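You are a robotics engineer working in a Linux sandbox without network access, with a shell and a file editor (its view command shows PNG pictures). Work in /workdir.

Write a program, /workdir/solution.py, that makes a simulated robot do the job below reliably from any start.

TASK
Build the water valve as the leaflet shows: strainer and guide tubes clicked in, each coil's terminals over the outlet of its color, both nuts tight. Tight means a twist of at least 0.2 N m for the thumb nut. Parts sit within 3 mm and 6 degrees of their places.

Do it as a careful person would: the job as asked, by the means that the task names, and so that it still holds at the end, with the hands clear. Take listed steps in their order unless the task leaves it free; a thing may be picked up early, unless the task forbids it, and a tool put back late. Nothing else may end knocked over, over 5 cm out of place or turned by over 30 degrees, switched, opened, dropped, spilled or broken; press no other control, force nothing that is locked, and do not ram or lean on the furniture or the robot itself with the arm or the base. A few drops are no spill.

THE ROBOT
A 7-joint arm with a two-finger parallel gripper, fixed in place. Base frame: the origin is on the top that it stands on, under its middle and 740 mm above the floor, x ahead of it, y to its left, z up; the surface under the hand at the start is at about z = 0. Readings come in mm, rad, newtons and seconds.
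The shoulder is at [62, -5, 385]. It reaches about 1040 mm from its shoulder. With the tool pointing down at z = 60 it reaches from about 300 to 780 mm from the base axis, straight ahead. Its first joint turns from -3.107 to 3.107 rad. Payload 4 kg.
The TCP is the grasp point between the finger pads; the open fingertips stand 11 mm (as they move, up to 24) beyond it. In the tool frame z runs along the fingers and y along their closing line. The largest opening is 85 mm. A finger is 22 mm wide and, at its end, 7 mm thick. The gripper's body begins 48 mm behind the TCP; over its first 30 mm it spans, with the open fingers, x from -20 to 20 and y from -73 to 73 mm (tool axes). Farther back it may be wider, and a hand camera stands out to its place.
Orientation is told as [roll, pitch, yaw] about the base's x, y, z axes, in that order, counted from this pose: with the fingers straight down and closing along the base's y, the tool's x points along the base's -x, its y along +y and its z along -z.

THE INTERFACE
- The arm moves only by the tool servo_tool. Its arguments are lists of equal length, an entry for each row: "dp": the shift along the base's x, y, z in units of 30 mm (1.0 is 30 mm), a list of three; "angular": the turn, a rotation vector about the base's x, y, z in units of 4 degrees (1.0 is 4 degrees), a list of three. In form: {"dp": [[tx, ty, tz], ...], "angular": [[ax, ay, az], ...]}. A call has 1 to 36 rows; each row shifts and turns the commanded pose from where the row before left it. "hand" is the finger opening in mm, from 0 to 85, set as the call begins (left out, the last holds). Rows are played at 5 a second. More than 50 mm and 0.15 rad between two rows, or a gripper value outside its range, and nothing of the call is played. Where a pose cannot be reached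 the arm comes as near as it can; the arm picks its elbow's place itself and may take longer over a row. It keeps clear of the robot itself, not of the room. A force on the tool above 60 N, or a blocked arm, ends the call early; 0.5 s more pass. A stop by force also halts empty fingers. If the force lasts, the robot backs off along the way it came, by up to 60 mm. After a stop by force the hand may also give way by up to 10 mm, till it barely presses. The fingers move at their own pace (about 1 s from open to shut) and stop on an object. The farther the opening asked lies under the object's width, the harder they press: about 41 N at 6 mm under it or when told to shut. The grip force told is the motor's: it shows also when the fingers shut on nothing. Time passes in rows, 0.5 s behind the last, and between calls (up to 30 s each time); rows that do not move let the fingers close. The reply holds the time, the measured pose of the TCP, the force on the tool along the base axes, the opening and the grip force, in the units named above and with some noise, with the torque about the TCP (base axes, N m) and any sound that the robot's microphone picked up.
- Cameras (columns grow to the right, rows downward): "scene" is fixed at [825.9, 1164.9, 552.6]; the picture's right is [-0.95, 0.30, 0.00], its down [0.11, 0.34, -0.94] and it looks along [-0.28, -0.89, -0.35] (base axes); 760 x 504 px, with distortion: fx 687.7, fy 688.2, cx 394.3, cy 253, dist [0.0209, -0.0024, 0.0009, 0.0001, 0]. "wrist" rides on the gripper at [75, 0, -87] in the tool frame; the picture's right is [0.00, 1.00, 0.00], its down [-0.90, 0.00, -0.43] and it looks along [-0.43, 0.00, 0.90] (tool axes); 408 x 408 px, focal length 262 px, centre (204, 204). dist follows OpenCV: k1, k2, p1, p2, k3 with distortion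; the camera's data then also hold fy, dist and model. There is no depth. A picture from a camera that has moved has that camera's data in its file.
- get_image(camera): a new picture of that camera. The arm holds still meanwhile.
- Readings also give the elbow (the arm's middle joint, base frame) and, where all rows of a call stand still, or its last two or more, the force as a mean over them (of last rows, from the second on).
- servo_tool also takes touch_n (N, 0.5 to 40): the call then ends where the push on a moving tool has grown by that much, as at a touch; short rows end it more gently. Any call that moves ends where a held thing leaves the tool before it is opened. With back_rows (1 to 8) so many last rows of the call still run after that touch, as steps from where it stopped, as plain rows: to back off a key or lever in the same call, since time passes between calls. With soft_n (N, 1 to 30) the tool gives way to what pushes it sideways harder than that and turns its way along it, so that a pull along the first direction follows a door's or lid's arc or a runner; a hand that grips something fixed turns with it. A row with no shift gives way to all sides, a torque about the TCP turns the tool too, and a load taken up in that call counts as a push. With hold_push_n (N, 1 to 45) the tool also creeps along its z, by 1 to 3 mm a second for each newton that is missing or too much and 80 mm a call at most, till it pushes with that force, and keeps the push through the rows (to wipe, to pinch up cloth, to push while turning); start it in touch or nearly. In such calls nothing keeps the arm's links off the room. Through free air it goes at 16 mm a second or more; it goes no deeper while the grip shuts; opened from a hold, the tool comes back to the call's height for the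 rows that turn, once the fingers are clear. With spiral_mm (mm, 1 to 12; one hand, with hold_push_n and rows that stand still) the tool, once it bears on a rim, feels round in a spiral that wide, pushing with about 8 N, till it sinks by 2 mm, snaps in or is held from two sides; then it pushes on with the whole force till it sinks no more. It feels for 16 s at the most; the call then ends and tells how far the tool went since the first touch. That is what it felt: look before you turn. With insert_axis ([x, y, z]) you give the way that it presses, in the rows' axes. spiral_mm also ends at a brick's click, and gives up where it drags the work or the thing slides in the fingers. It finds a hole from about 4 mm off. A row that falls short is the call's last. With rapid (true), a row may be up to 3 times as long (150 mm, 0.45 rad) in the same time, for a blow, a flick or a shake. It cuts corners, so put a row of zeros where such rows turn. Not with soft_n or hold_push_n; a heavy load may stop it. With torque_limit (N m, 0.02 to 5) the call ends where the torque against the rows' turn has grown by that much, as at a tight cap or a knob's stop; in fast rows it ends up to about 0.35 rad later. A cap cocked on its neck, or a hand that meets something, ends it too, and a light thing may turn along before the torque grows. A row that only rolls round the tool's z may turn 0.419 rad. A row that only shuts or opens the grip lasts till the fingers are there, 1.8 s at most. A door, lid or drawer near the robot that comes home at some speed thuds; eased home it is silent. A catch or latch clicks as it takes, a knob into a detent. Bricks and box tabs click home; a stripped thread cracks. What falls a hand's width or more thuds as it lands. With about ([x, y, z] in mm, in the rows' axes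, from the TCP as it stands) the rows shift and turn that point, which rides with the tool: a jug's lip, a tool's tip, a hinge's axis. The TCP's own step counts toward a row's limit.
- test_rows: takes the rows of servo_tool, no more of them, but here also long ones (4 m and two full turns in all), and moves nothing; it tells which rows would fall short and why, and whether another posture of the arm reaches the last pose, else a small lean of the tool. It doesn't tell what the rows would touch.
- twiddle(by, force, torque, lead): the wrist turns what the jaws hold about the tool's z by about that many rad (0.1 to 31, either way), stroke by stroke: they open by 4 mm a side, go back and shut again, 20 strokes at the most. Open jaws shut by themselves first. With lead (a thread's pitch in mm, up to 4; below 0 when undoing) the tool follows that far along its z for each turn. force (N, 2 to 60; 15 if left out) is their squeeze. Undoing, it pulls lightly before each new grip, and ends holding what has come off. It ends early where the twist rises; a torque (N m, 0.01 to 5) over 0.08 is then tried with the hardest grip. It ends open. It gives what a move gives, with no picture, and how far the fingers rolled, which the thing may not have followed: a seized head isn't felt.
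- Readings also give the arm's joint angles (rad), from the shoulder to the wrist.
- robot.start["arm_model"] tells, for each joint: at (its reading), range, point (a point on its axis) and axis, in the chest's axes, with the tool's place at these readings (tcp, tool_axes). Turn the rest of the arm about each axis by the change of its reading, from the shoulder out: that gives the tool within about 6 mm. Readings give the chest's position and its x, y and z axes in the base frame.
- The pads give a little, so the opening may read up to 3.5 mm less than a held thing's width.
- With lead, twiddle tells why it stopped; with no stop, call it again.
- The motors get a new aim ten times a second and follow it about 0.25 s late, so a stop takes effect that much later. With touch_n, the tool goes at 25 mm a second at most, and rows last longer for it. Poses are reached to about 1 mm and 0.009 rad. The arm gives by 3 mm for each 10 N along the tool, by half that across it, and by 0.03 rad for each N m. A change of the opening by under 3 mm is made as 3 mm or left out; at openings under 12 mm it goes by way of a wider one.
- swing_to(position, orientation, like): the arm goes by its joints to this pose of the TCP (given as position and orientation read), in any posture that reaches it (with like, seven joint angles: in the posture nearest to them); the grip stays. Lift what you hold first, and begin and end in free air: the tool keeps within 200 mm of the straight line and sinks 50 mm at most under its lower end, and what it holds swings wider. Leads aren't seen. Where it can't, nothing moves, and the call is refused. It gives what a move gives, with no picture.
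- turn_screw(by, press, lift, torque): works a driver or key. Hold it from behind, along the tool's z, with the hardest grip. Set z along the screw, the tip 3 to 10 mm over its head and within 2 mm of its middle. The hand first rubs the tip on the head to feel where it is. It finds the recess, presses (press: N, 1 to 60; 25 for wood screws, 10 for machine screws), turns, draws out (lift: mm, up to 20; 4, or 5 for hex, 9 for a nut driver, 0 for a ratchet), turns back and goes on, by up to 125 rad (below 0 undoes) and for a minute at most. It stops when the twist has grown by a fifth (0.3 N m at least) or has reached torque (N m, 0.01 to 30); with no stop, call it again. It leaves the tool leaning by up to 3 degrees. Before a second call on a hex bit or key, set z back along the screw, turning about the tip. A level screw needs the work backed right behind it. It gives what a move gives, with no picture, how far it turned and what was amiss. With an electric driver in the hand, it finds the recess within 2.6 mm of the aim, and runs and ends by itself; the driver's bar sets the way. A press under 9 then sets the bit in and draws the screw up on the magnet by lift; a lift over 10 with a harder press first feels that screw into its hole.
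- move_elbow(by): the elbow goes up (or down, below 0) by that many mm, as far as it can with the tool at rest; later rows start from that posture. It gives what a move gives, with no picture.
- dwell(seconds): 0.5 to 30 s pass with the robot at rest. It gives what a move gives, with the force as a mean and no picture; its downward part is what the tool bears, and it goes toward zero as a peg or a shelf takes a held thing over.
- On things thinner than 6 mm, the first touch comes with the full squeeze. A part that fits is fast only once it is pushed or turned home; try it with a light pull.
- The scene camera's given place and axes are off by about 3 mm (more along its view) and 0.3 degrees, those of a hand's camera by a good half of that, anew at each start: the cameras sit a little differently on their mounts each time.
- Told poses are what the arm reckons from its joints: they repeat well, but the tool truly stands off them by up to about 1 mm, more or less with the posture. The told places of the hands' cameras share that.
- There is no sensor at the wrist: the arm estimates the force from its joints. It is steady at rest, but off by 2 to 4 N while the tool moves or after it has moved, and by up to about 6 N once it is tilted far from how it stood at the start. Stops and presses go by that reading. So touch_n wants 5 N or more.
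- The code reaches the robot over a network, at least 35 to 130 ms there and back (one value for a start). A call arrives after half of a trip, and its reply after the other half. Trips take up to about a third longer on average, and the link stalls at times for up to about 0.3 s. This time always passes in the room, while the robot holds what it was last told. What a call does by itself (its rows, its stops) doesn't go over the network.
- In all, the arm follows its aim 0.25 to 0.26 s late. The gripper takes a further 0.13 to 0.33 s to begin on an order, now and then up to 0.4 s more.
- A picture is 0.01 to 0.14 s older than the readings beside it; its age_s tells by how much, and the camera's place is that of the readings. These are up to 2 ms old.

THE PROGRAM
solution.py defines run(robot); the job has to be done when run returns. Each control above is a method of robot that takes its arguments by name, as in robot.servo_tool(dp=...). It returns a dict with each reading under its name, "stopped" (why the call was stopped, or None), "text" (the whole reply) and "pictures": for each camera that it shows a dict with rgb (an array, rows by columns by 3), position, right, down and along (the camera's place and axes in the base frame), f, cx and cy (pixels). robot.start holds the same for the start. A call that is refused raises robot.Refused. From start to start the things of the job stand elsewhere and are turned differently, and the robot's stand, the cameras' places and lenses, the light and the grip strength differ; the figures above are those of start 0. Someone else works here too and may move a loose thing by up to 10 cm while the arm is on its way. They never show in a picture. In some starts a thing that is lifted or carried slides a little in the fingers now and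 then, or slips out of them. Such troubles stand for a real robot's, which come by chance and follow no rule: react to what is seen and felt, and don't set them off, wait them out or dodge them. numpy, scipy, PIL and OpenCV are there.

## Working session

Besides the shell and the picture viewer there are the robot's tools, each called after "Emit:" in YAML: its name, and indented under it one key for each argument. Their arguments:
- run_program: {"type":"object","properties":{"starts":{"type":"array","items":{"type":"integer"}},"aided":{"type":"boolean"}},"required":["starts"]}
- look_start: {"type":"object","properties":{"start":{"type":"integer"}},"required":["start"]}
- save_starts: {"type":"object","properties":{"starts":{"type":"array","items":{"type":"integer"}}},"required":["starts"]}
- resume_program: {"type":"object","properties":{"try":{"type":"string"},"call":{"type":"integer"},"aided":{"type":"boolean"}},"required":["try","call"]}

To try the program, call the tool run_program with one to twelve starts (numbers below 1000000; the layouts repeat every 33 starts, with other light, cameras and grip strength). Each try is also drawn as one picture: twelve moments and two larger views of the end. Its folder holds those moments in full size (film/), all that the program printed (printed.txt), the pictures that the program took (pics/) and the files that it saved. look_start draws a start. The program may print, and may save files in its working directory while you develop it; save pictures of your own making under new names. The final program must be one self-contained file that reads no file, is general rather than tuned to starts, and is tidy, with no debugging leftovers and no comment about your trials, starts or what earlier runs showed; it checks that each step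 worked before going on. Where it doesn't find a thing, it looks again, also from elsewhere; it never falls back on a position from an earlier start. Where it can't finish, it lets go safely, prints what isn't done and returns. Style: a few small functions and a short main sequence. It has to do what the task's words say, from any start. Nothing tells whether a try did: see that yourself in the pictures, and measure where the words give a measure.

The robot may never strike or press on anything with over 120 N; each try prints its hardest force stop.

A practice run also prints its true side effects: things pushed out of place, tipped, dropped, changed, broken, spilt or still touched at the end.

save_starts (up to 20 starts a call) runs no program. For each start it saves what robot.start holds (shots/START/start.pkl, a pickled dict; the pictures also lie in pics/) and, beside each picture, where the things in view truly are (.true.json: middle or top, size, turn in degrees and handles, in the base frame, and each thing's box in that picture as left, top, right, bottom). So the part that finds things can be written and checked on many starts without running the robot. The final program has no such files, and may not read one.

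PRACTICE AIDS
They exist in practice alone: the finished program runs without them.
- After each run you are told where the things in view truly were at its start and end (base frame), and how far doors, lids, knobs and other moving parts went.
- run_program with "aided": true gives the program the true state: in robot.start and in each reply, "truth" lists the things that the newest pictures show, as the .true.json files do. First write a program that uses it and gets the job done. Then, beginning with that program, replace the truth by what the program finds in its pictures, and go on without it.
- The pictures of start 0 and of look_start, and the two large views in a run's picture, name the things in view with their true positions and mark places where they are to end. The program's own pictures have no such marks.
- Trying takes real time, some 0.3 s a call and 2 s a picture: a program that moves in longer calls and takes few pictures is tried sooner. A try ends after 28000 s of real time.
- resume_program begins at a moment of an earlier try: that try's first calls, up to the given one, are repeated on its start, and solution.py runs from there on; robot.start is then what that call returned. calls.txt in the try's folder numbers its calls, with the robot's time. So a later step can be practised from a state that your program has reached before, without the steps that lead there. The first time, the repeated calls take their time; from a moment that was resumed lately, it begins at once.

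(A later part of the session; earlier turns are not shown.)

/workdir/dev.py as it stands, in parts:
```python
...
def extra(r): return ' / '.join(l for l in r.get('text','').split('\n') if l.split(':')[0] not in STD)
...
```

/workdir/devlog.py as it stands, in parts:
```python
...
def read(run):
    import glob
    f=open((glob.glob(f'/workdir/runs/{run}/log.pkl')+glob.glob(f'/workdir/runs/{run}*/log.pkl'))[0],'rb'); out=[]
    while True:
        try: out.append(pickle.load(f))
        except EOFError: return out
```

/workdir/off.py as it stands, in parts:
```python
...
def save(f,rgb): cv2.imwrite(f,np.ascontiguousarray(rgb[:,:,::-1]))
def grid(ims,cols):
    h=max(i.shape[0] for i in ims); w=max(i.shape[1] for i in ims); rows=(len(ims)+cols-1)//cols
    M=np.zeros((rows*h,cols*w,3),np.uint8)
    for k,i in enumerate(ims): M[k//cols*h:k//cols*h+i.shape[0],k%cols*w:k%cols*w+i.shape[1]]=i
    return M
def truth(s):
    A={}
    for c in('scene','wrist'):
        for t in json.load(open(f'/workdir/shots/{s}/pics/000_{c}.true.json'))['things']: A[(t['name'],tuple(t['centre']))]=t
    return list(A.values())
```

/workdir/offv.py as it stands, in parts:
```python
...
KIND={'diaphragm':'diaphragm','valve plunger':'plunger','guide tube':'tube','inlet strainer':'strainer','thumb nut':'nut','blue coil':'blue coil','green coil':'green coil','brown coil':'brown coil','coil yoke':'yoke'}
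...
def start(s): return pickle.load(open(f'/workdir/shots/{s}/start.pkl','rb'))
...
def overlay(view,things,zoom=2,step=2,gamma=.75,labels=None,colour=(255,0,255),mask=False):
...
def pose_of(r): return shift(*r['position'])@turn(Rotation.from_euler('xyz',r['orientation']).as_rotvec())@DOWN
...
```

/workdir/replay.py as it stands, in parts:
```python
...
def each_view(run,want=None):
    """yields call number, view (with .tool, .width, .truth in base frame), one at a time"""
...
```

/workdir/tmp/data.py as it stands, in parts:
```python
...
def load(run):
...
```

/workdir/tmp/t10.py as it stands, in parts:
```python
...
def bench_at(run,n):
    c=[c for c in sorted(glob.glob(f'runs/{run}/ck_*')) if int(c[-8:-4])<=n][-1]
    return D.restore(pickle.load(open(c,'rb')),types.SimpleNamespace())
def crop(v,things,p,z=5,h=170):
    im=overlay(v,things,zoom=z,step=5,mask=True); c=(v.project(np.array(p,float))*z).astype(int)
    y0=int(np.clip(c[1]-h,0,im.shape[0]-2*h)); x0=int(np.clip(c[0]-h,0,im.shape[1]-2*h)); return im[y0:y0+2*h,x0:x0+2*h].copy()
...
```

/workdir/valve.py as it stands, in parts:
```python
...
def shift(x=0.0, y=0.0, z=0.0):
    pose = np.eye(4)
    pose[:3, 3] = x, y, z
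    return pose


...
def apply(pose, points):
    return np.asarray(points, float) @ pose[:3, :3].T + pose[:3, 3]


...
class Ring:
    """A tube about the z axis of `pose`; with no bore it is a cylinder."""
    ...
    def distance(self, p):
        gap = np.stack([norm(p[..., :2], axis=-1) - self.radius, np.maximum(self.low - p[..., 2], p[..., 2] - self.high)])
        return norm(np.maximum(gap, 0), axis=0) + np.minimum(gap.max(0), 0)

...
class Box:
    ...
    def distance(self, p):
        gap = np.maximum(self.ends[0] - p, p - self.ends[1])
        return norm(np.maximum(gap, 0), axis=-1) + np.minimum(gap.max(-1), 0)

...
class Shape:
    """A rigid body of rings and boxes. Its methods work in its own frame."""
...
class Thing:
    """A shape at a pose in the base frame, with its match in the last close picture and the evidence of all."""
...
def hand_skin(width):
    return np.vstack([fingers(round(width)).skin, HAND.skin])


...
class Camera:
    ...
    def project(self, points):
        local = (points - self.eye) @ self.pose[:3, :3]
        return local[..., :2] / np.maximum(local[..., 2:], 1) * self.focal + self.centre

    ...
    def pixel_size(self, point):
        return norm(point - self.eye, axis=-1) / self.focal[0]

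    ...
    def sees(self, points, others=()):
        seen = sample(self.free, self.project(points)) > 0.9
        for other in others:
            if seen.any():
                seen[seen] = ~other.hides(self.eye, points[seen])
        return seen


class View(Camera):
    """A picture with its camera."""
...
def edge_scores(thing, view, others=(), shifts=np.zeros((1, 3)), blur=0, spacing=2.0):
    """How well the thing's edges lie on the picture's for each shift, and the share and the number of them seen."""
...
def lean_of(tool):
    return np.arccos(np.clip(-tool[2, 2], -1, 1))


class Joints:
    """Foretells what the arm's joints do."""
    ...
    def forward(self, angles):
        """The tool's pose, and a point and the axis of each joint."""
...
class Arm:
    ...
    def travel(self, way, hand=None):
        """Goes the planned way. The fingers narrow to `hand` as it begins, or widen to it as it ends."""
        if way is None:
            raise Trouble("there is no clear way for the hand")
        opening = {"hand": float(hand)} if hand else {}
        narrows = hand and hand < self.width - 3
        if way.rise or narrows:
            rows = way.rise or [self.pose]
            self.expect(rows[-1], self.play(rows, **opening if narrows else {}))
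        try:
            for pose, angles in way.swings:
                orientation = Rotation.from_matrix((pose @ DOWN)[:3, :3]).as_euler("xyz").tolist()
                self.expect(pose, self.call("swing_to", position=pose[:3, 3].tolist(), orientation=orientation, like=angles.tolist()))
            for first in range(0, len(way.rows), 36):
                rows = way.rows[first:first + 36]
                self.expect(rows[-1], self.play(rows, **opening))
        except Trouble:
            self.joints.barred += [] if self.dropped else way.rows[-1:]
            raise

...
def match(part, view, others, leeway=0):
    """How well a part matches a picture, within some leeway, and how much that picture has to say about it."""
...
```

```bash
cd /workdir && export PYTHONPATH=$PYTHONPATH:tmp && cat > tmp/t14.py <<'EOF'
from replay import *
from t10 import bench_at,crop
V=pickle.load(open('tmp/V.pkl','rb')); P=[]
for s in range(33):
    for t in off.truth(s):
        if t['name'] in KIND: P.append((*apply(inv(V[s]),t['centre'])[:2],s,norm(t['centre'][:2])))
P=np.array(P)
for o,a in ((2,(600,410)),(4,(560,390))):
    r=norm(P[:,:2]/a,o,axis=1); i=np.argsort(-r)[:7]; print(o,[(P[k].round().tolist(),r[k].round(2)) for k in i])
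print(P[np.argsort(-P[:,3])[:8]].round())
b=bench_at('018_start42',300); ims=[]; p=np.array([809.,127,8])
for n,v in each_view('018_start42'):
    if v.sees(p[None],b.room)[0]:
        part=Thing('diaphragm',shift(809,127)); m=match(part,v,[],3)
        print(n,round(v.pixel_size(p),2),np.round(m,2),end=' | ')
        if len(ims)<6 and v.pixel_size(p)<1.3: ims.append(crop(v,[],p,3))
off.save('tmp/a.png',off.grid(ims,3))
EOF
python tmp/t14.py; grep -E "survey|relocate|STEP" runs/018_start42/dev.txt | cut -c1-250 | tail -22
```

```text
2 [([-419.0, 291.0, 9.0, 819.0], np.float64(0.99)), ([-305.0, 308.0, 14.0, 783.0], np.float64(0.91)), ([-418.0, 237.0, 27.0, 537.0], np.float64(0.9)), ([-252.0, 323.0, 26.0, 758.0], np.float64(0.89)), ([-319.0, 287.0, 13.0, 880.0], np.float64(0.88)), ([-408.0, 225.0, 32.0, 851.0], np.float64(0.87)), ([-318.0, 276.0, 1.0, 702.0], np.float64(0.86))]
4 [([-419.0, 291.0, 9.0, 819.0], np.float64(0.89)), ([-488.0, -20.0, 2.0, 866.0], np.float64(0.87)), ([-480.0, -27.0, 6.0, 815.0], np.float64(0.86)), ([-476.0, -19.0, 27.0, 302.0], np.float64(0.85)), ([-252.0, 323.0, 26.0, 758.0], np.float64(0.85)), ([-470.0, 86.0, 25.0, 765.0], np.float64(0.84)), ([-468.0, 65.0, 0.0, 797.0], np.float64(0.84))]
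[[-456.  -79.   30.  966.]
 [ 441.   58.   28.  960.]
 [ 321.  167.   19.  903.]
 [ 304.  186.   28.  896.]
 [-432.  117.   11.  888.]
 [-319.  287.   13.  880.]
 [ 382.  -47.   19.  873.]
 [-488.  -20.    2.  866.]]
0 2.84 [0. 0.] | [55 136s] relocate strainer[505. 323.  14.] t0 -> [-0.2  0.3 -0. ] [0. 0. 0.] t0 score 0.68 | true [ 0. -0.  0.] t0
[67 154s] === STEP diaphragm (-46.0, 0, 30.3)
[69 155s] surveyed 2s missing {'diaphragm': np.int64(1)} []
[73 162s] relocate diaphragm[335. 356.   8.] t0 -> [-0.5 -0.5 -0.1] [0. 0. 0.] t0 score 0.92 | true [1. 0. 1.] t0
[95 199s] surveyed 77s missing {} ['diaphragm[554. 353.   8.] t0 e0.60', 'diaphragm[335. 146.   8.] t180 e0.60', 'diaphragm[478. 143.  24.] t180 e0.10']
[99 210s] relocate diaphragm[335. 146.   8.] t180 -> [-1.1  0.6 -2.8] [2. 1. 0.] t178 score 0.96 
[113 234s] surveyed 17s missing {'diaphragm': np.int64(1)} ['diaphragm[554. 353.   8.] t0 e0.60', 'diaphragm[294. 231.  10.] t108 e0.24', 'diaphragm[500. 157.  24.] t180 e0.03']
[117 244s] relocate diaphragm[294. 231.  10.] t108 -> [ 5.3  1.2 -1.1] [ 0. -1. 10.] t109 score 0.71 | true [-0.  0.  1.] t109
[127 260s] surveyed 3s missing {'diaphragm': np.int64(1)} ['diaphragm[554. 353.   8.] t0 e0.60', 'diaphragm[299. 231.   8.] t0 e0.60', 'diaphragm[500. 157.  24.] t180 e0.03']
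[131 269s] relocate diaphragm[299. 231.   8.] t0 -> [-0.2 -0.  -0.1] [0. 0. 0.] t0 score 0.86 | true [-0. -0.  1.] t0
[141 284s] relocate diaphragm[347.  72.  38.] t0 -> [ 0.2 -0.3 -0. ] [0. 0. 0.] t0 score 0.51 | true [ 1. -1.  0.] t0
[141 284s] === STEP diaphragm (0.0, 0, 30.3)
[143 286s] surveyed 5s missing {'diaphragm': np.int64(1)} ['diaphragm[554. 353.   8.] t0 e0.60', 'diaphragm[500. 157.  24.] t180 e0.03']
[147 296s] relocate diaphragm[554. 353.   8.] t0 -> [-0.5 -0.2 -0. ] [0. 0. 0.] t0 score 0.87 | true [-0.  0.  1.] t0
[157 310s] relocate diaphragm[314.  39.  38.] t0 -> [-0.5 -0.2  0. ] [0. 0. 0.] t0 score 0.53 | true [ 0. -0.  0.] t0
[157 310s] === STEP diaphragm (46.0, 0, 30.3)
[159 311s] surveyed 6s missing {'diaphragm': np.int64(1)} ['diaphragm[500. 157.  24.] t180 e0.03']
[163 323s] relocate diaphragm[500. 157.  24.] t180 -> [ 1.5  6.4 -0.6] [-3. -4.  0.] t176 score 0.37 | true [-153.  -92.   15.] t0
[167 331s] relocate diaphragm[501. 163.  23.] t176 -> [-15.5 -11.8 -13.2] [-64.  30. -41.] t108 score 0.63 | true [-138.  -80.   28.] t0
[169 335s] surveyed 4s missing {'diaphragm': 1} []
[207 425s] surveyed 155s missing {'diaphragm': 1} []
[247 512s] surveyed 155s missing {'diaphragm': 1} []Traceback (most recent call last):
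  File "/workdir/tmp/t14.py", line 17, in <module>
    off.save('tmp/a.png',off.grid(ims,3))
                         ~~~~~~~~^^^^^^^
  File "/workdir/off.py", line 30, in grid
    h=max(i.shape[0] for i in ims); w=max(i.shape[1] for i in ims); rows=(len(ims)+cols-1)//cols
ValueError: max() iterable argument is empty
```

```bash
cd /workdir && export PYTHONPATH=$PYTHONPATH:tmp && grep -B8 -A6 -m2 "did not close" runs/018_start57/dev.txt | cut -c1-250; cat > tmp/calls.py <<'EOF'
from replay import *
run=sys.argv[1]; a,b=int(sys.argv[2]),int(sys.argv[3])
for n,name,kw,r,t in devlog.read(run):
    if a<=n<=b and name!='note':
        if 'position' not in r: print(n,name); continue
        p=pose_of(r); k={k:v for k,v in kw.items() if k not in('dp','angular','like','position','orientation')}
        print(n,name[:5],k,len(kw.get('dp',[])),(np.sum(kw['dp'],0)*30).round(1) if 'dp' in kw else '','->',p[:3,3].round(1),'l%.0f'%np.degrees(lean_of(p)),'F',np.round(r['ft_force'],1),'w',r['width'],r['finger_force'],'q',np.round(r['joint angles'],2) if len(sys.argv)>4 else '',D.extra(r)[:150])
EOF
python tmp/calls.py 018_start57 211 221 q
```

```text
[205 383s]     servo_tool {'hold_push_n': 45, 'insert_axis': [0, 0, -1]} -> heard: snap
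[208 385s] pressed [ 0.4 -0.3 -4.9] [ 0.1 -0.1 -0.3] F [1.2, 0.4, 4.6] w 14.5 26.0
[210 387s] === STEP tube (46.0, 0, 32.4)
[211 388s] plan tube[154. 250.  13.] t103 e0.43 tilt0 4s None
[211 388s] plan tube[154. 250.  13.] t103 e0.43 tilt103 0s lean 2/2 w14/32 tcp[ 0. 20. 33.]
[215 400s] relocate tube[154. 250.  13.] t103 -> [ 0.4 -1.4  0.6] [-0. -1.  0.] t104 score 0.58 | true [-2.  0. -1.] t103
[216 401s]     servo_tool {} -> out of reach, approached as far as the arm can: row 1 (row 1: the arm would meet the robot's body; short by 11.0 mm and 0.017 rad)
[217 402s]     servo_tool {'touch_n': 8} -> out of reach, approached as far as the arm can: row 1 (row 1: the arm would meet the robot's body; short by 25.0 mm and 0.0 rad)
[219 404s] PRINT the fingers did not close on the tube
[220 404s] surveyed 3s missing {} []
[220 404s] plan tube[155. 249.  13.] t103 e0.46 tilt0 4s None
[220 404s] plan tube[155. 249.  13.] t103 e0.46 tilt103 0s lean 2/2 w14/32 tcp[ 0. 20. 33.]
[223 414s] relocate tube[155. 249.  13.] t103 -> [-0.  -0.3  0.8] [-0. -1. -0.] t105 score 0.55 | true [-2.  0. -1.] t103
[224 415s]     servo_tool {} -> out of reach, approached as far as the arm can: row 1 (row 1: the arm would meet the robot's body; short by 12.0 mm and 0.035 rad)
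[225 415s]     servo_tool {'touch_n': 8} -> out of reach, approached as far as the arm can: row 1 (row 1: the arm would meet the robot's body; short by 25.0 mm and 0.017 rad)
[227 417s] PRINT the fingers did not close on the tube
[228 417s] surveyed 3s missing {} []
[228 417s] plan tube[155. 249.  13.] t103 e0.41 tilt0 4s None
[228 417s] plan tube[155. 249.  13.] t103 e0.41 tilt103 0s lean 2/2 w14/32 tcp[ 0. 20. 33.]
[231 426s] relocate tube[155. 249.  13.] t103 -> [-0.3 -0.   0.6] [-0. -0.  0.] t103 score 0.58 | true [-2.  0. -1.] t103
[232 427s]     servo_tool {} -> out of reach, approached as far as the arm can: row 1 (row 1: the arm would meet the robot's body; short by 12.0 mm and 0.017 rad)
[233 428s]     servo_tool {'touch_n': 8} -> out of reach, approached as far as the arm can: row 1 (row 1: the arm would meet the robot's body; short by 25.0 mm and 0.0 rad)
211 dwell {'seconds': 0.5} 0  -> [456.9 -38.1 121.5] l0 F [ 2.3  0.8 -2.3] w 23.7 0.1 q [-0.02  0.67  0.11  2.02 -0.17  0.46  0.26] 
212 servo {} 2 [ 0.   0.  28.5] -> [457.2 -38.3 150.1] l0 F [ 1.7 -0.2 -1.1] w 23.7 0.0 q [-0.01  0.61  0.13  2.   -0.15  0.54  0.24] 
213 swing {} 0  -> [144.4 253.5 150.1] l2 F [2.  0.2 0.5] w 23.7 0.1 q [ 1.17  0.46 -0.04  2.42 -0.07  0.26 -1.45] 
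214 servo {'hand': 32.4} 3 [ -0.1  -0.1 -69.3] -> [144.8 253.2  80.6] l2 F [ 2.7  0.7 -1.3] w 32.9 0.0 q [ 1.16  0.71 -0.06  2.45 -0.08 -0.02 -1.43] 
215 get_image
216 servo {} 1 [ -1.1  -0.8 -11.3] -> [144.8 253.1  80.9] l2 F [ 2.7  0.5 -1.3] w 32.9 0.0 q [ 1.16  0.71 -0.06  2.45 -0.08 -0.02 -1.43] out of reach, approached as far as the arm can: row 1 (row 1: the arm would meet the robot's body; short by 11.0 mm and 0.017 rad)
217 servo {'touch_n': 8} 2 [ -1.9  -0.5 -49.6] -> [144.8 253.1  80.9] l2 F [ 2.5  0.6 -1.2] w 32.9 0.0 q [ 1.16  0.71 -0.06  2.45 -0.08 -0.02 -1.43] out of reach, approached as far as the arm can: row 1 (row 1: the arm would meet the robot's body; short by 25.0 mm and 0.0 rad)
218 servo {'hand': 23.4} 1 [0. 0. 0.] -> [144.8 253.3  80.9] l2 F [ 1.2  0.6 -0.8] w 23.7 0.1 q [ 1.16  0.71 -0.05  2.45 -0.08 -0.01 -1.43] 
219 servo {} 2 [ 1.7 -0.3 50. ] -> [146.3 252.7 131. ] l2 F [ 2.1 -0.3  0.8] w 23.7 0.1 q [ 1.17  0.52 -0.03  2.43 -0.09  0.19 -1.42] 
220 get_image
221 swing {} 0  -> [145.4 252.8  90.9] l2 F [ 1.6 -2.1 -1.6] w 23.7 0.0 q [ 1.16  0.67 -0.05  2.45 -0.1   0.03 -1.41] 
```

```bash
cd /workdir && export PYTHONPATH=$PYTHONPATH:tmp && cat > tmp/t14.py <<'EOF'
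from replay import *
rows=[]; st=Thing('stand',np.eye(4))
for run in sorted(glob.glob('runs/01[78]_start*')):
    best=None
    for n,name,kw,r,t in devlog.read(run[5:]):
        if 'joint angles' in r:
            p=pose_of(r); P=apply(p,hand_skin(r['width'])); d=st.shape.pieces[0].distance(P); i=d.argmin()
            e=(d[i].round(),run[5:],n,P[i].round(),hand_skin(r['width'])[i].round(),'body' in r['text'])
            if e[-1] and (not rows or rows[-1][1]!=e[1]): rows.append(e)
            if not e[-1] and (best is None or e[0]<best[0]): best=e
    rows.append(best)
rows.sort(key=lambda r:r[0])
for r in rows[:14]: print(*r)
EOF
python tmp/t14.py; grep -l "robot's body" runs/01[78]*/dev.txt; grep -h "out of reach" runs/018*/dev.txt | grep -v "robot's body" | cut -c1-220 | head
```

```text
2.0 018_start35 306 [120. 140.  80.] [-14. -67. -37.] False
17.0 017_start19 296 [ 129. -151.  116.] [ -23.  -44. -270.] False
19.0 018_start62 376 [  78. -148.  128.] [-58. -16. -79.] False
20.0 017_start9 95 [138. -71.  16.] [11. 28. 22.] False
20.0 018_start54 47 [ 135. -132.  120.] [-11. -19.  24.] False
31.0 017_start24 198 [149. -81.  30.] [-11.  20.  24.] False
32.0 018_start57 131 [150. -81.  30.] [-11.  20.  24.] False
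40.0 018_start34 382 [158.  -2.  32.] [11. 38. 15.] False
44.0 017_start5 33 [ 116. -183.  120.] [-14.  76. -32.] False
44.0 018_start40 412 [ 120. -184.  104.] [ 14. -68. -39.] False
45.0 017_start26 58 [163. 127.  71.] [-14. -67. -38.] False
45.0 017_start7 459 [ 120. -184.  103.] [ 14. -68. -77.] False
46.0 018_start59 331 [164. 127.  70.] [-14. -67. -38.] False
47.0 017_start3 279 [165. -45.  82.] [ 14. -68. -39.] False
runs/018_start57/dev.txt
```

View /workdir/runs/018_start57/film.png

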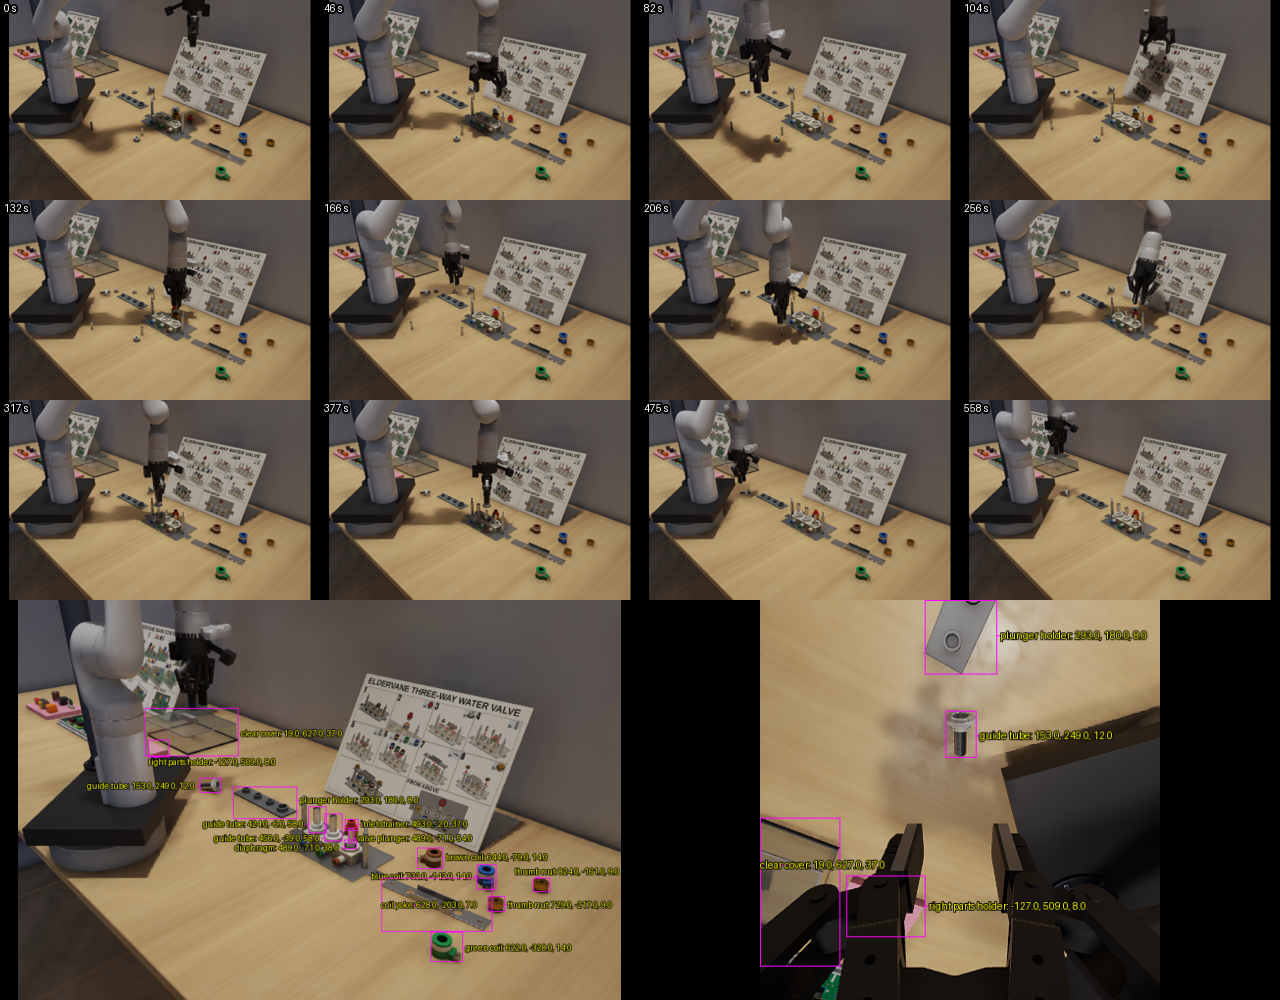

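```bash
cd /workdir && export PYTHONPATH=$PYTHONPATH:tmp && cat > tmp/t14.py <<'EOF'
from replay import *
st=[Thing('stand',np.eye(4)),Thing('mast',np.eye(4))]; ims=[]
for n,v in each_view('018_start57',{220}): ims.append(overlay(v,st,zoom=1.2,step=3))
for s in (57,45,35):
    L=devlog.read(f'018_start{s}'); v=View(L[0][3]['pictures']['scene']); im=overlay(v,st,zoom=1.5,step=3)
    c=(v.project(np.array([0,0,100.]))*1.5).astype(int); x0=int(np.clip(c[0]-245,0,im.shape[1]-490)); y0=int(np.clip(c[1]-245,0,im.shape[0]-490)); ims.append(im[y0:y0+490,x0:x0+490])
    print({k:v for k,v in L[0][3].items() if k in('chest position',)}, L[0][3]['arm_model']['point'][0])
off.save('tmp/a.png',off.grid(ims,2))
EOF
python tmp/t14.py
```

```text
{'chest position': [-0.0, -0.0, 384.7]} [60.0, 0.0, -128.3]
{'chest position': [-0.1, 0.0, 384.8]} [60.0, 0.0, -128.3]
{'chest position': [0.0, 0.1, 384.7]} [60.0, 0.0, -128.3]
```

View /workdir/tmp/a.png

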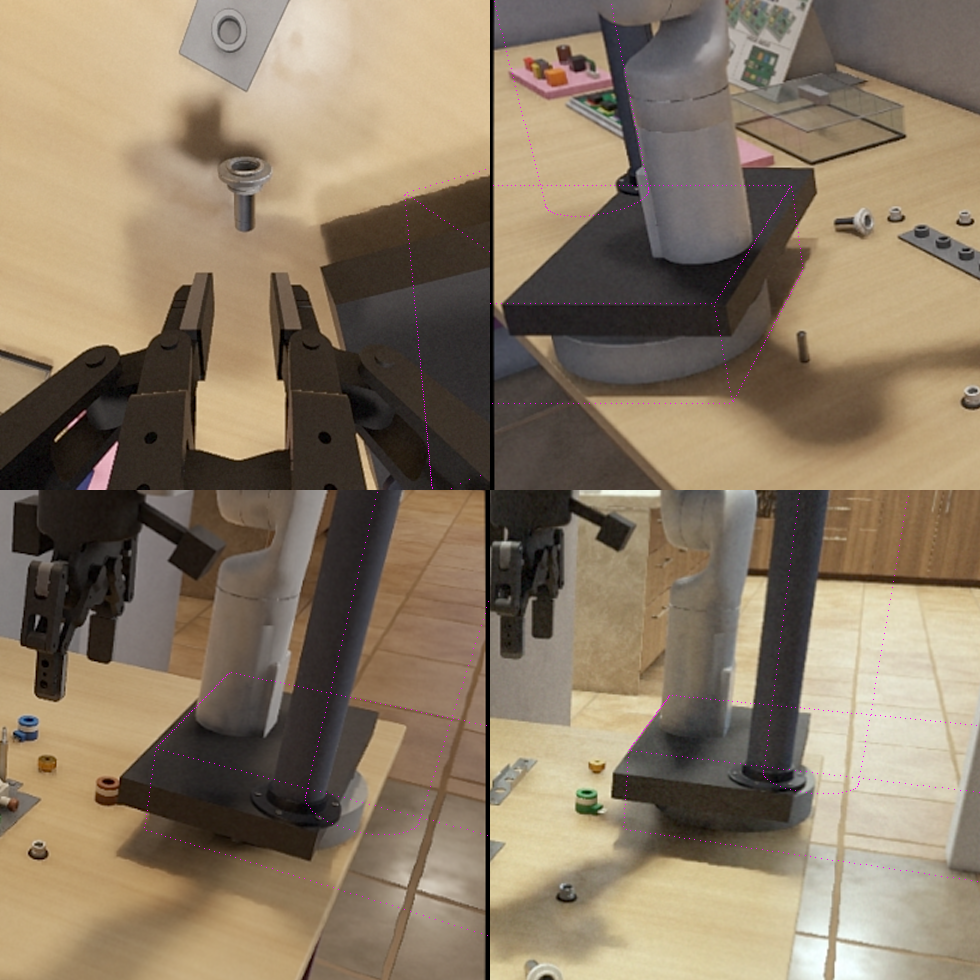

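```bash
cd /workdir && export PYTHONPATH=$PYTHONPATH:tmp && cat > tmp/t14.py <<'EOF'
from replay import *
V=[View(start(s)['pictures']['scene']) for s in range(0,33,2)]
def T(p):
    SHAPES['slab']=Shape(Box(p[0:2],p[2:4],p[4:6]),grain=80); return Thing('slab',np.eye(4))
def score(p,blur):
    t=T(p); return np.mean([edge_scores(t,v,blur=blur,spacing=4)[0][0] for v in V])
p=np.array([-170,120,-140,190,72,100.])
for blur,step in ((3,8),(2,4),(1.5,2),(1,1)):
    for it in range(3):
        for i in range(6):
            c=[p+np.eye(6)[i]*step*k for k in (-3,-2,-1,0,1,2,3)]; c=[q for q in c if q[5]>q[4]+5]
            p=max(c,key=lambda q:score(q,blur))
    print(p,score(p,blur))
ims=[]
for v in V[:16:3]:
    im=overlay(v,[T(p)],zoom=1.3,step=3); c=(v.project(np.array([0,0,100.]))*1.3).astype(int); x0=int(np.clip(c[0]-170,0,im.shape[1]-340)); y0=int(np.clip(c[1]-170,0,im.shape[0]-340)); ims.append(im[y0:y0+340,x0:x0+340])
off.save('tmp/a.png',off.grid(ims,3))
EOF
python tmp/t14.py
```

```text
[ -98.  120. -132.  214.   72.  100.] 0.16943950244347858
[ -86.  120. -132.  214.   68.  104.] 0.24938294620258633
[ -86.  122. -130.  216.   70.  104.] 0.28858539979194253
[ -86.  122. -132.  217.   71.  104.] 0.3265037600589341
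```

View /workdir/tmp/a.png

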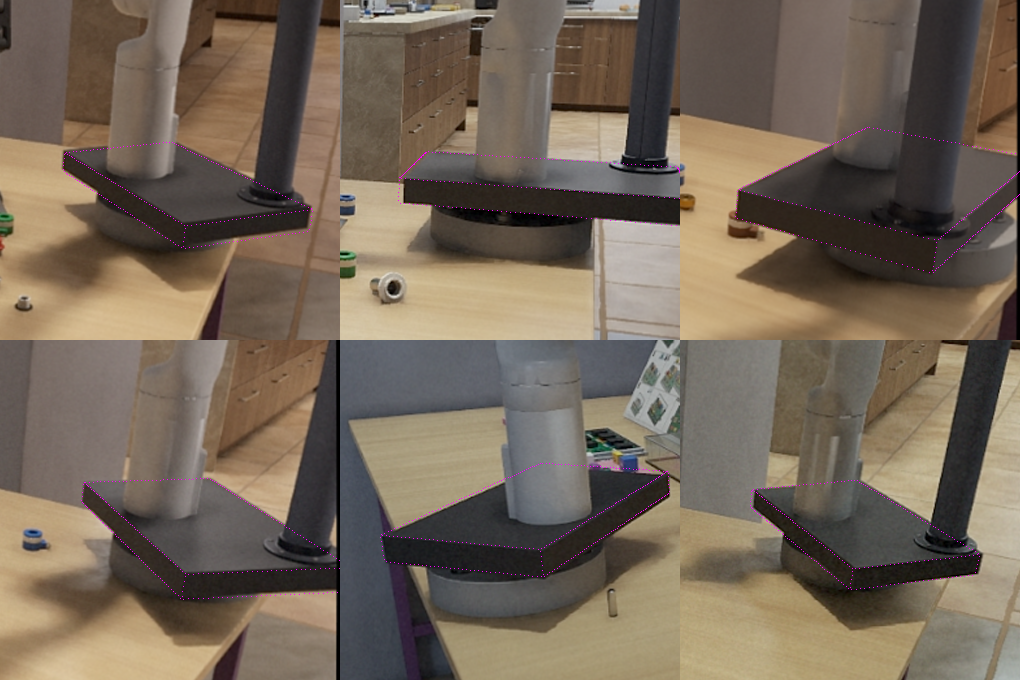

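```bash
cd /workdir && export PYTHONPATH=$PYTHONPATH:tmp && cat > tmp/t14.py <<'EOF'
from replay import *
V=[View(start(s)['pictures']['scene']) for s in range(0,33,2)]
def T(p):
    SHAPES['slab']=Shape(Ring(p[2],115,500,pose=shift(p[0],p[1]),rims=''),grain=80); return Thing('slab',np.eye(4))
def score(p,blur):
    t=T(p); return np.mean([edge_scores(t,v,blur=blur,spacing=6)[0][0] for v in V])
p=max([np.array([x,y,28.]) for x in range(-80,1,8) for y in range(130,200,8)],key=lambda p:score(p,3))
for blur,step in ((2,3),(1.5,2),(1,1)):
    for it in range(3):
        for i in range(3):
            c=[p+np.eye(3)[i]*step*k for k in (-3,-2,-1,0,1,2,3)]
            p=max(c,key=lambda q:score(q,blur))
    print(p,score(p,blur))
rows=[]
for run in sorted(glob.glob('runs/01[78]_start*')):
    L=devlog.read(run[5:]); J=Joints(L[0][3]); q=np.array(L[0][3]['joint angles'])
    for n,name,kw,r,t in L:
        if 'joint angles' in r:
            q1=np.array(r['joint angles'])
            if name=='swing_to':
                E=np.array([J.forward(x)[1][3] for x in np.linspace(q,q1,9)]); d=norm(E[:,:2]-p[:2],axis=1); i=d.argmin()
                rows.append((d[i].round(),E[i].round(),run[5:],n,i))
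            q=q1
rows.sort(key=lambda r:r[0])
for r in rows[:14]: print(*r)
for s in range(33):
    st=start(s); print(s,round(norm(np.array(st['elbow'][:2])-p[:2])),end='; ')
EOF
python tmp/t14.py; ls tmp/*.py | head -80
```

```text
[-53. 170.  25.] 0.22718898363377044
[-53. 168.  25.] 0.24589748931719121
[-53. 167.  25.] 0.275214853489048
130.0 [ 76. 160. 774.] 017_start12 1 0
135.0 [ 82. 153. 776.] 017_start12 22 8
138.0 [ 85. 159. 774.] 017_start12 25 0
138.0 [ 19. 285. 692.] 018_start54 217 8
149.0 [ 87. 220. 742.] 018_start42 97 8
154.0 [100. 158. 773.] 018_start54 186 8
155.0 [ 59.  60. 801.] 017_start9 31 0
156.0 [ 94. 114. 789.] 017_start26 32 0
158.0 [ 92. 104. 791.] 017_start26 29 8
158.0 [ 89.  97. 793.] 017_start9 35 8
158.0 [ 92. 105. 791.] 017_start9 38 0
161.0 [ 86. 249. 723.] 018_start35 18 8
163.0 [ 66. 279. 700.] 017_start19 336 0
163.0 [104. 125. 784.] 018_start35 24 7
tmp/c1.py
tmp/c2.py
tmp/c3.py
tmp/c4.py
tmp/c5.py
tmp/c6.py
tmp/c7.py
tmp/calls.py
tmp/data.py
tmp/e1.py
tmp/e2.py
tmp/e3.py
tmp/e4.py
tmp/e5.py
tmp/e6.py
tmp/held.py
tmp/ins.py
tmp/m_parts.py
tmp/m_valve.py
tmp/n9.py
tmp/p12.py
tmp/pl.py
tmp/q1.py
tmp/r.py
tmp/rf.py
tmp/si.py
tmp/slips.py
tmp/sq.py
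tmp/sv.py
tmp/t1.py
tmp/t10.py
tmp/t11.py
tmp/t12.py
tmp/t13.py
tmp/t14.py
tmp/t2.py
tmp/t3.py
tmp/t4.py
tmp/t5.py
tmp/t6.py
tmp/t7.py
tmp/t7b.py
tmp/t8.py
tmp/t9.py
tmp/t_col.py
tmp/t_hand.py
tmp/t_lay.py
tmp/t_leaf.py
tmp/t_pad.py
tmp/t_scene.py
tmp/tab.py
tmp/tab2.py
tmp/tab3.py
tmp/tri.py
tmp/undef.py
tmp/v.py
tmp/why.py
```

```bash
cd /workdir && export PYTHONPATH=$PYTHONPATH:tmp && cat tmp/rf.py; tail -30 runs/017_start24/dev.txt | grep -B3 -A2 -m1 -i refus | cut -c1-200; grep -B4 -m2 "refused" runs/017_start24/dev.txt | cut -c1-200; for s in 35 54; do grep -n -i "refus" runs/018_start$s/calls.txt; done
```

```text
from replay import *
import glob
np.set_printoptions(precision=2)
def show(R,arm):
    def swing(**kw):
        if R.L.get(R.n+1,[0])[0]=='swing_to': return Fake.__getattr__(R,'swing_to')(**kw)
        J=arm.joints; a,b=arm.angles,np.array(kw['like']); print('from',a,arm.pose[:3,3].round(),'to',b,np.round(kw['position']),'lean',np.degrees(lean_of(J.forward(b)[0])).round())
        th=[Thing('stand',np.eye(4)),Thing('mast',np.eye(4))]
        for q in np.linspace(a,b,7):
            P,pts,_=J.forward(q); links=np.vstack([np.linspace(pts[1],pts[3],12),np.linspace(pts[3],pts[5],9)])
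            print(P[:3,3].round(),'elbow',pts[3].round(),'wrist',pts[5].round(),[round(clearance(x,[t],200)) for x in (apply(P,hand_skin(85)),links) for t in th])
        raise End()
    R.swing_to=swing
R,arm,b=replay('017_start2',0,True); show(R,arm)
try: b=M.set_up(arm); M.survey(arm,b,lambda g:all_found(b,g))
except End as e: print(e)
n=int(sorted(glob.glob('runs/017_start24/ck_*'))[-1][-8:-4]); R,arm,b=replay('017_start24',n,True); show(R,arm)
try: M.do_step(arm,b,STEPS[len(b.built)])
except End as e: print(e)
[339 603s] relocate tube[457. -39.  58.] t0 -> [ 2.  -2.4  0. ] [0. 0. 0.] score 0.50
[340 604s] === STEP tube (46.0, 0, 32.4)
[340 604s] plan tube[154. 248.  13.] t103 tilt0 3s lean 36/70 w14/32 tcp[-6. 21. 37.]
[341 609s] PRINT swing_to was refused: it found no way there; nothing moved
[341 609s] plan tube[154. 248.  13.] t103 tilt0 3s lean 36/70 w14/32 tcp[-6. 21. 37.]
[341 609s] PRINT swing_to was refused: it found no way there; nothing moved
[336 601s] pressed [-0.6 -0.6 -4.3] [0.1 0.2 0.2] F [-1.1, 6.4, 4.6] w 14.4 41.6
[339 603s] relocate tube[457. -39.  58.] t0 -> [ 2.  -2.4  0. ] [0. 0. 0.] score 0.50
[340 604s] === STEP tube (46.0, 0, 32.4)
[340 604s] plan tube[154. 248.  13.] t103 tilt0 3s lean 36/70 w14/32 tcp[-6. 21. 37.]
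[341 609s] PRINT swing_to was refused: it found no way there; nothing moved
[341 609s] plan tube[154. 248.  13.] t103 tilt0 3s lean 36/70 w14/32 tcp[-6. 21. 37.]
[341 609s] PRINT swing_to was refused: it found no way there; nothing moved
```

```bash
cd /workdir && export PYTHONPATH=$PYTHONPATH:tmp && cat > tmp/t14.py <<'EOF'
from replay import *
rows=[]; B=Box((-86,122),(-132,217),(71,104))
for run in sorted(glob.glob('runs/01[78]_start*')):
    best=None
    for n,name,kw,r,t in devlog.read(run[5:]):
        if 'joint angles' in r:
            p=pose_of(r); P=apply(p,hand_skin(r['width'])); d=B.distance(P); i=d.argmin()
            e=(d[i].round(),run[5:],n,P[i].round(),hand_skin(r['width'])[i].round(),"robot's body" in r['text'])
            if e[-1] and (not rows or rows[-1][1]!=e[1]): rows.append(e)
            if not e[-1] and (best is None or e[0]<best[0]): best=e
    rows.append(best)
rows.sort(key=lambda r:r[0])
for r in rows[:9]: print(*r)
EOF
python tmp/t14.py; python tmp/calls.py 018_start35 300 310
```

```text
-4.0 018_start57 226 [118. 212. 100.] [-14.  45. -19.] False
-3.0 018_start57 216 [117. 210. 101.] [-14.  50. -20.] True
-2.0 018_start35 306 [120. 140.  80.] [-14. -67. -37.] False
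10.0 017_start15 162 [125. 223. 111.] [ -41.   28. -307.] False
13.0 018_start48 122 [122. 225. 114.] [ -50.    6. -332.] False
16.0 017_start9 97 [138. -81.  93.] [11. 18. 24.] False
21.0 018_start54 47 [ 137. -132.  118.] [-11. -16.  24.] False
24.0 017_start19 296 [ 129. -151.  116.] [ -23.  -44. -270.] False
26.0 017_start12 53 [147. 222. 111.] [-58. -16. -79.] False
300 get_image
301 servo {'hand': 38.0} 1 [0. 0. 0.] -> [230.4  98.6  90.4] l14 F [ 2.6  2.1 -1.6] w 37.6 0.0 q  
302 swing {} 0  -> [189.  137.4  94.5] l30 F [-0.8 -0.5 -0.8] w 38.0 0.0 q  
303 servo {'hand': 38.0} 1 [ 0.1  0.  -9.7] -> [189.4 137.8  84.5] l30 F [-1.3 -1.  -0.2] w 37.6 0.0 q  
304 get_image
305 servo {} 1 [ -1.8  -6.4 -10.4] -> [187.9 130.9  75.3] l30 F [-0.9 -1.   0.2] w 37.6 0.1 q  
306 servo {'touch_n': 8} 1 [ -6.  -17.6 -34.1] -> [181.8 113.4  40.9] l30 F [-1.8 -0.2  0.5] w 37.6 0.1 q  
307 servo {'hand': 24.0} 1 [0. 0. 0.] -> [181.9 113.5  40.8] l30 F [-2.  -0.1  0.7] w 30.0 32.4 q  
308 servo {} 17 [113.2 244.6  96.5] -> [294.6 357.9 136.9] l30 F [-1.6 -0.6 -1.3] w 30.0 32.3 q  
309 get_image
310 servo {} 1 [-0.1 -0.1 -9.9] -> [295.1 357.5 126.8] l30 F [-1.8  0.4 -2.3] w 30.0 32.6 q  
```

```bash
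cd /workdir && export PYTHONPATH=$PYTHONPATH:tmp && grep -B16 -A4 "does not go home" runs/018_start34/dev.txt | cut -c1-200 | head -90; python tmp/calls.py 018_start34 92 111
```

```text
[83 166s] took diaphragm w 11.2 f 5.1 off [-0.1  0.1 -0.6]
[83 166s] carry glide 28 rows top 143
[85 173s] sight diaphragm moved [0.  0.1 0.1] [-0.  -0.1 -0. ] w 11.2 score 0.24 | true [1. 0. 0.] t0
[87 175s] lowered [-1.4  0.2  0. ] [-0.4  0.1  0.1] F [-1.6, 0.0, 4.4] w 11.2 6.0
[90 178s] relocate diaphragm[ 246. -171.   38.] t0 -> [-1.2 -0.5 -0. ] [0. 0. 0.] t0 score 0.49 | true [2. 1. 0.] t0
[90 178s] === STEP plunger (-46.0, 0, 37)
[91 179s] plan plunger[376.  47.  17.] t0 e0.57 fit 1s lean 0/0 w10/28 tcp[ 0.  0. 44.]
[95 185s] relocate plunger[376.  47.  17.] t0 -> [-0.2  1.2  0. ] [0. 0. 0.] t0 score 0.48 | true [ 1.  1. -0.] t0
[98 190s] took plunger w 10.0 f 18.9 off [ 0.2 -0.5 -0.2]
[98 190s] carry glide 13 rows top 154
[100 194s] sight plunger moved [0.  0.1 0. ] [ 0.  -0.1 -0. ] w 10.0 score 0.15 | true [ 2.  0. -0.] t1
[102 196s] lowered [-0.2  0.4 -3.3] [ 0.1 -0.2 -0.1] F [-0.8, -0.3, 3.1] w 10.0 16.7
[104 197s] sight plunger moved [-0.6  0.1 -0. ] [ 0.   0.1 -0. ] w 10.0 score 0.11 | true [3. 0. 2.] t1
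[106 200s] lowered [-0.2 -0.6 -3.7] [ 0.3 -0.2 -0. ] F [0.5, 2.1, 0.4] w 10.0 16.3
[108 200s] sight plunger moved [-0.9  0.1 -0. ] [ 0.1  0.2 -0. ] w 10.0 score 0.15 | true [3. 0. 3.] t0
[110 203s] lowered [ 0.  -0.4 -3.7] [ 0.  -0.1  0. ] F [-0.6, 0.5, 0.1] w 10.0 16.2
[111 203s] PRINT the plunger does not go home
[111 203s] carry glide 15 rows top 130
[113 207s] sight plunger moved [-1.8  0.2 -0. ] [-0.  -0.1 -0. ] w 10.0 score 0.53 | true [4. 0. 3.] t1
[119 219s] relocate diaphragm[ 311. -106.   38.] t0 -> [ 0.  -0.4  0. ] [0. 0. 0.] t0 score 0.50 | true [1. 1. 0.] t0
[119 219s] relocate diaphragm[ 279. -139.   38.] t0 -> [-0.3 -0.3  0. ] [0. 0. 0.] t0 score 0.50 | true [0. 1. 0.] t0
[119 219s] relocate diaphragm[ 246. -171.   38.] t0 -> [ 0.  -0.2 -0. ] [0. 0. 0.] t0 score 0.52 | true [0. 1. 0.] t0
[119 219s] plan plunger[367.  86.  17.] t0 e0.60 fit 0s lean 0/0 w10/28 tcp[ 0.  0. 44.]
[123 225s] relocate plunger[367.  86.  17.] t0 -> [0.6 1.4 0. ] [0. 0. 0.] t0 score 0.61 | true [ 1.  1. -0.] t0
[126 230s] took plunger w 10.0 f 18.6 off [-0.6 -0.2 -0.7]
[126 230s] carry glide 24 rows top 155
[128 236s] sight plunger moved [-0.   0.1 -0. ] [-0.1  0.2  0. ] w 10.0 score 0.26 | true [1. 1. 0.] t1
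[130 238s] lowered [ 0.2 -0.5 -3.4] [-0.  -0.3  0.1] F [-1.5, 0.1, 0.8] w 10.0 18.3
[132 238s] sight plunger moved [-1.5  0.3 -0. ] [ 0.   0.1 -0. ] w 10.0 score 0.27 | true [2. 2. 1.] t0
[134 241s] lowered [ 0.1  0.6 -3.5] [-0.1 -0.1 -0. ] F [-1.6, 0.4, -0.1] w 10.0 18.3
[136 242s] sight plunger moved [-0.   0.1 -0. ] [-0.  -0.4  0. ] w 10.0 score 0.22 | true [2. 2. 1.] t1
[138 244s] lowered [-0.7 -0.1 -3.2] [-0.1 -0.1 -0.1] F [-0.5, 0.4, 0.2] w 10.0 18.6
[139 244s] PRINT the plunger does not go home
[139 244s] carry glide 12 rows top 155
[141 248s] sight plunger moved [-0.6 -0.2 -0. ] [ 0.   0.2 -0. ] w 10.0 score 0.58 | true [1. 2. 3.] t1
[148 258s] relocate diaphragm[ 311. -106.   38.] t0 -> [ 0.2 -0.1 -0. ] [0. 0. 0.] t0 score 0.53 | true [0. 1. 0.] t0
[148 258s] relocate diaphragm[ 279. -139.   38.] t0 -> [-0.  -0.9  0. ] [0. 0. 0.] t0 score 0.42 | true [0. 2. 0.] t0
[148 258s] relocate diaphragm[ 246. -171.   38.] t0 -> [ 0.2 -0.7 -0. ] [0. 0. 0.] t0 score 0.54 | true [0. 1. 0.] t0
[151 265s] relocate diaphragm[ 279. -139.   38.] t0 -> [ 0.4 -0.5 -0. ] [0. 0. 0.] t0 score 0.58 | true [-0.  1.  0.] t0
[151 265s] plan plunger[363.  73.  17.] t0 e0.30 fit 0s lean 0/0 w10/28 tcp[ 0.  0. 44.]
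[155 271s] relocate plunger[363.  73.  17.] t0 -> [ 0.7  0.3 -0. ] [0. 0. 0.] t0 score 0.49 | true [0. 2. 0.] t0
[158 276s] took plunger w 10.0 f 18.4 off [-0.2  0.5  0.1]
[158 276s] carry glide 13 rows top 154
[160 279s] sight plunger moved [ 0.   0.4 -0. ] [0. 0. 0.] w 10.0 score 0.13 | true [2. 1. 1.] t1
[162 282s] lowered [ 0.6 -0.4 -3.5] [-0. -0. -0.] F [-2.2, 0.7, 6.1] w 10.0 18.9
[164 284s] sight plunger moved [-1.1  0.4  0. ] [ 0.   0.1 -0. ] w 10.0 score 0.18 | true [2. 1. 3.] t0
[166 286s] lowered [-0.1  0.1 -3.4] [-0.   0.3 -0.1] F [-0.1, 1.2, -0.5] w 10.0 18.6
[168 287s] sight plunger moved [-0.7 -0.1 -0.1] [-0.   0.2  0. ] w 10.0 score 0.22 | true [3. 0. 3.] t1
[170 289s] lowered [ 0.7  0.2 -4.1] [-0.1  0.1 -0.2] F [-1.8, 2.4, 1.1] w 10.0 18.2
[171 290s] PRINT the plunger does not go home
[171 290s] carry glide 12 rows top 154
[173 293s] sight plunger moved [-0.7 -0.  -0.1] [-0.   0.1 -0. ] w 10.0 score 0.52 | true [3. 1. 4.] t2
[180 307s] relocate diaphragm[ 311. -106.   38.] t0 -> [-0.3 -0.6  0. ] [0. 0. 0.] t0 score 0.66 | true [1. 1. 0.] t0
[180 307s] relocate diaphragm[ 279. -139.   38.] t0 -> [-0.3 -0.4  0. ] [0. 0. 0.] t0 score 0.63 | true [0. 1. 0.] t0
92 servo {} 2 [ 0.   0.  36.9] -> [ 246.3 -170.3  149.7] l1 F [-1.1  0.7 -1.6] w 24.8 0.1 q  
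93 swing {} 0  -> [376.3  47.  149.9] l0 F [-2.2 -0.1 -0.6] w 24.8 0.1 q  
94 servo {'hand': 27.5} 3 [ -0.4  -0.2 -55.7] -> [375.2  46.8  94.1] l0 F [-0.3  0.2 -1.2] w 28.1 0.0 q  
95 get_image
96 servo {} 1 [  0.5   1.2 -11.9] -> [375.9  47.7  82.4] l0 F [-0.1  0.3  0. ] w 28.1 0.2 q  
97 servo {'touch_n': 8} 1 [ -0.2   0.3 -38.2] -> [375.5  48.6  44.3] l0 F [ 1.7  2.5 -1. ] w 28.1 0.1 q  
98 servo {'hand': 3.5} 1 [0. 0. 0.] -> [375.4  48.5  44.4] l0 F [ 1.7  2.6 -0.9] w 10.0 18.9 q  
99 servo {} 13 [ -63.8 -154.7   59.5] -> [ 311.6 -106.3  103.5] l0 F [-0.5  0.6 -0.3] w 10.0 18.0 q  
100 get_image
101 servo {} 1 [ -0.1   0.3 -10.6] -> [ 311.9 -106.5   93. ] l0 F [ 0.   1.  -0.1] w 10.0 18.7 q  
102 servo {'touch_n': 7} 1 [ -0.4   0.5 -15.6] -> [ 311.3 -105.6   78.1] l0 F [-0.8 -0.3  3.1] w 10.0 16.7 q  
103 servo {} 1 [ 0.2 -0.4 25.8] -> [ 311.4 -105.7  103.8] l1 F [ 0.1  0.5 -0.5] w 10.0 16.0 q  
104 get_image
105 servo {} 1 [  0.7  -0.3 -10.6] -> [ 312.  -105.8   92.7] l0 F [-1.5  1.2 -0.7] w 10.0 16.2 q  
106 servo {'touch_n': 7} 1 [  0.1  -0.2 -15. ] -> [ 311.9 -106.6   78. ] l0 F [0.5 2.1 0.4] w 10.0 16.3 q  
107 servo {} 1 [ 0.2  0.6 26.2] -> [ 312.9 -105.9  104.5] l0 F [-0.4  1.1 -1.8] w 10.0 16.1 q  
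108 get_image
109 servo {} 1 [  0.1   0.2 -11.7] -> [ 312.4 -105.3   92.2] l0 F [-0.6  0.1 -0.2] w 10.0 16.3 q  
110 servo {'touch_n': 7} 1 [  0.6  -0.4 -14.9] -> [ 313.  -106.1   77.6] l0 F [-0.6  0.5  0.1] w 10.0 16.2 q  
111 servo {} 1 [-0.   0.4 26.2] -> [ 313.8 -105.1  103.8] l1 F [-0.4 -0.1 -1.9] w 10.0 16.0 q  
```

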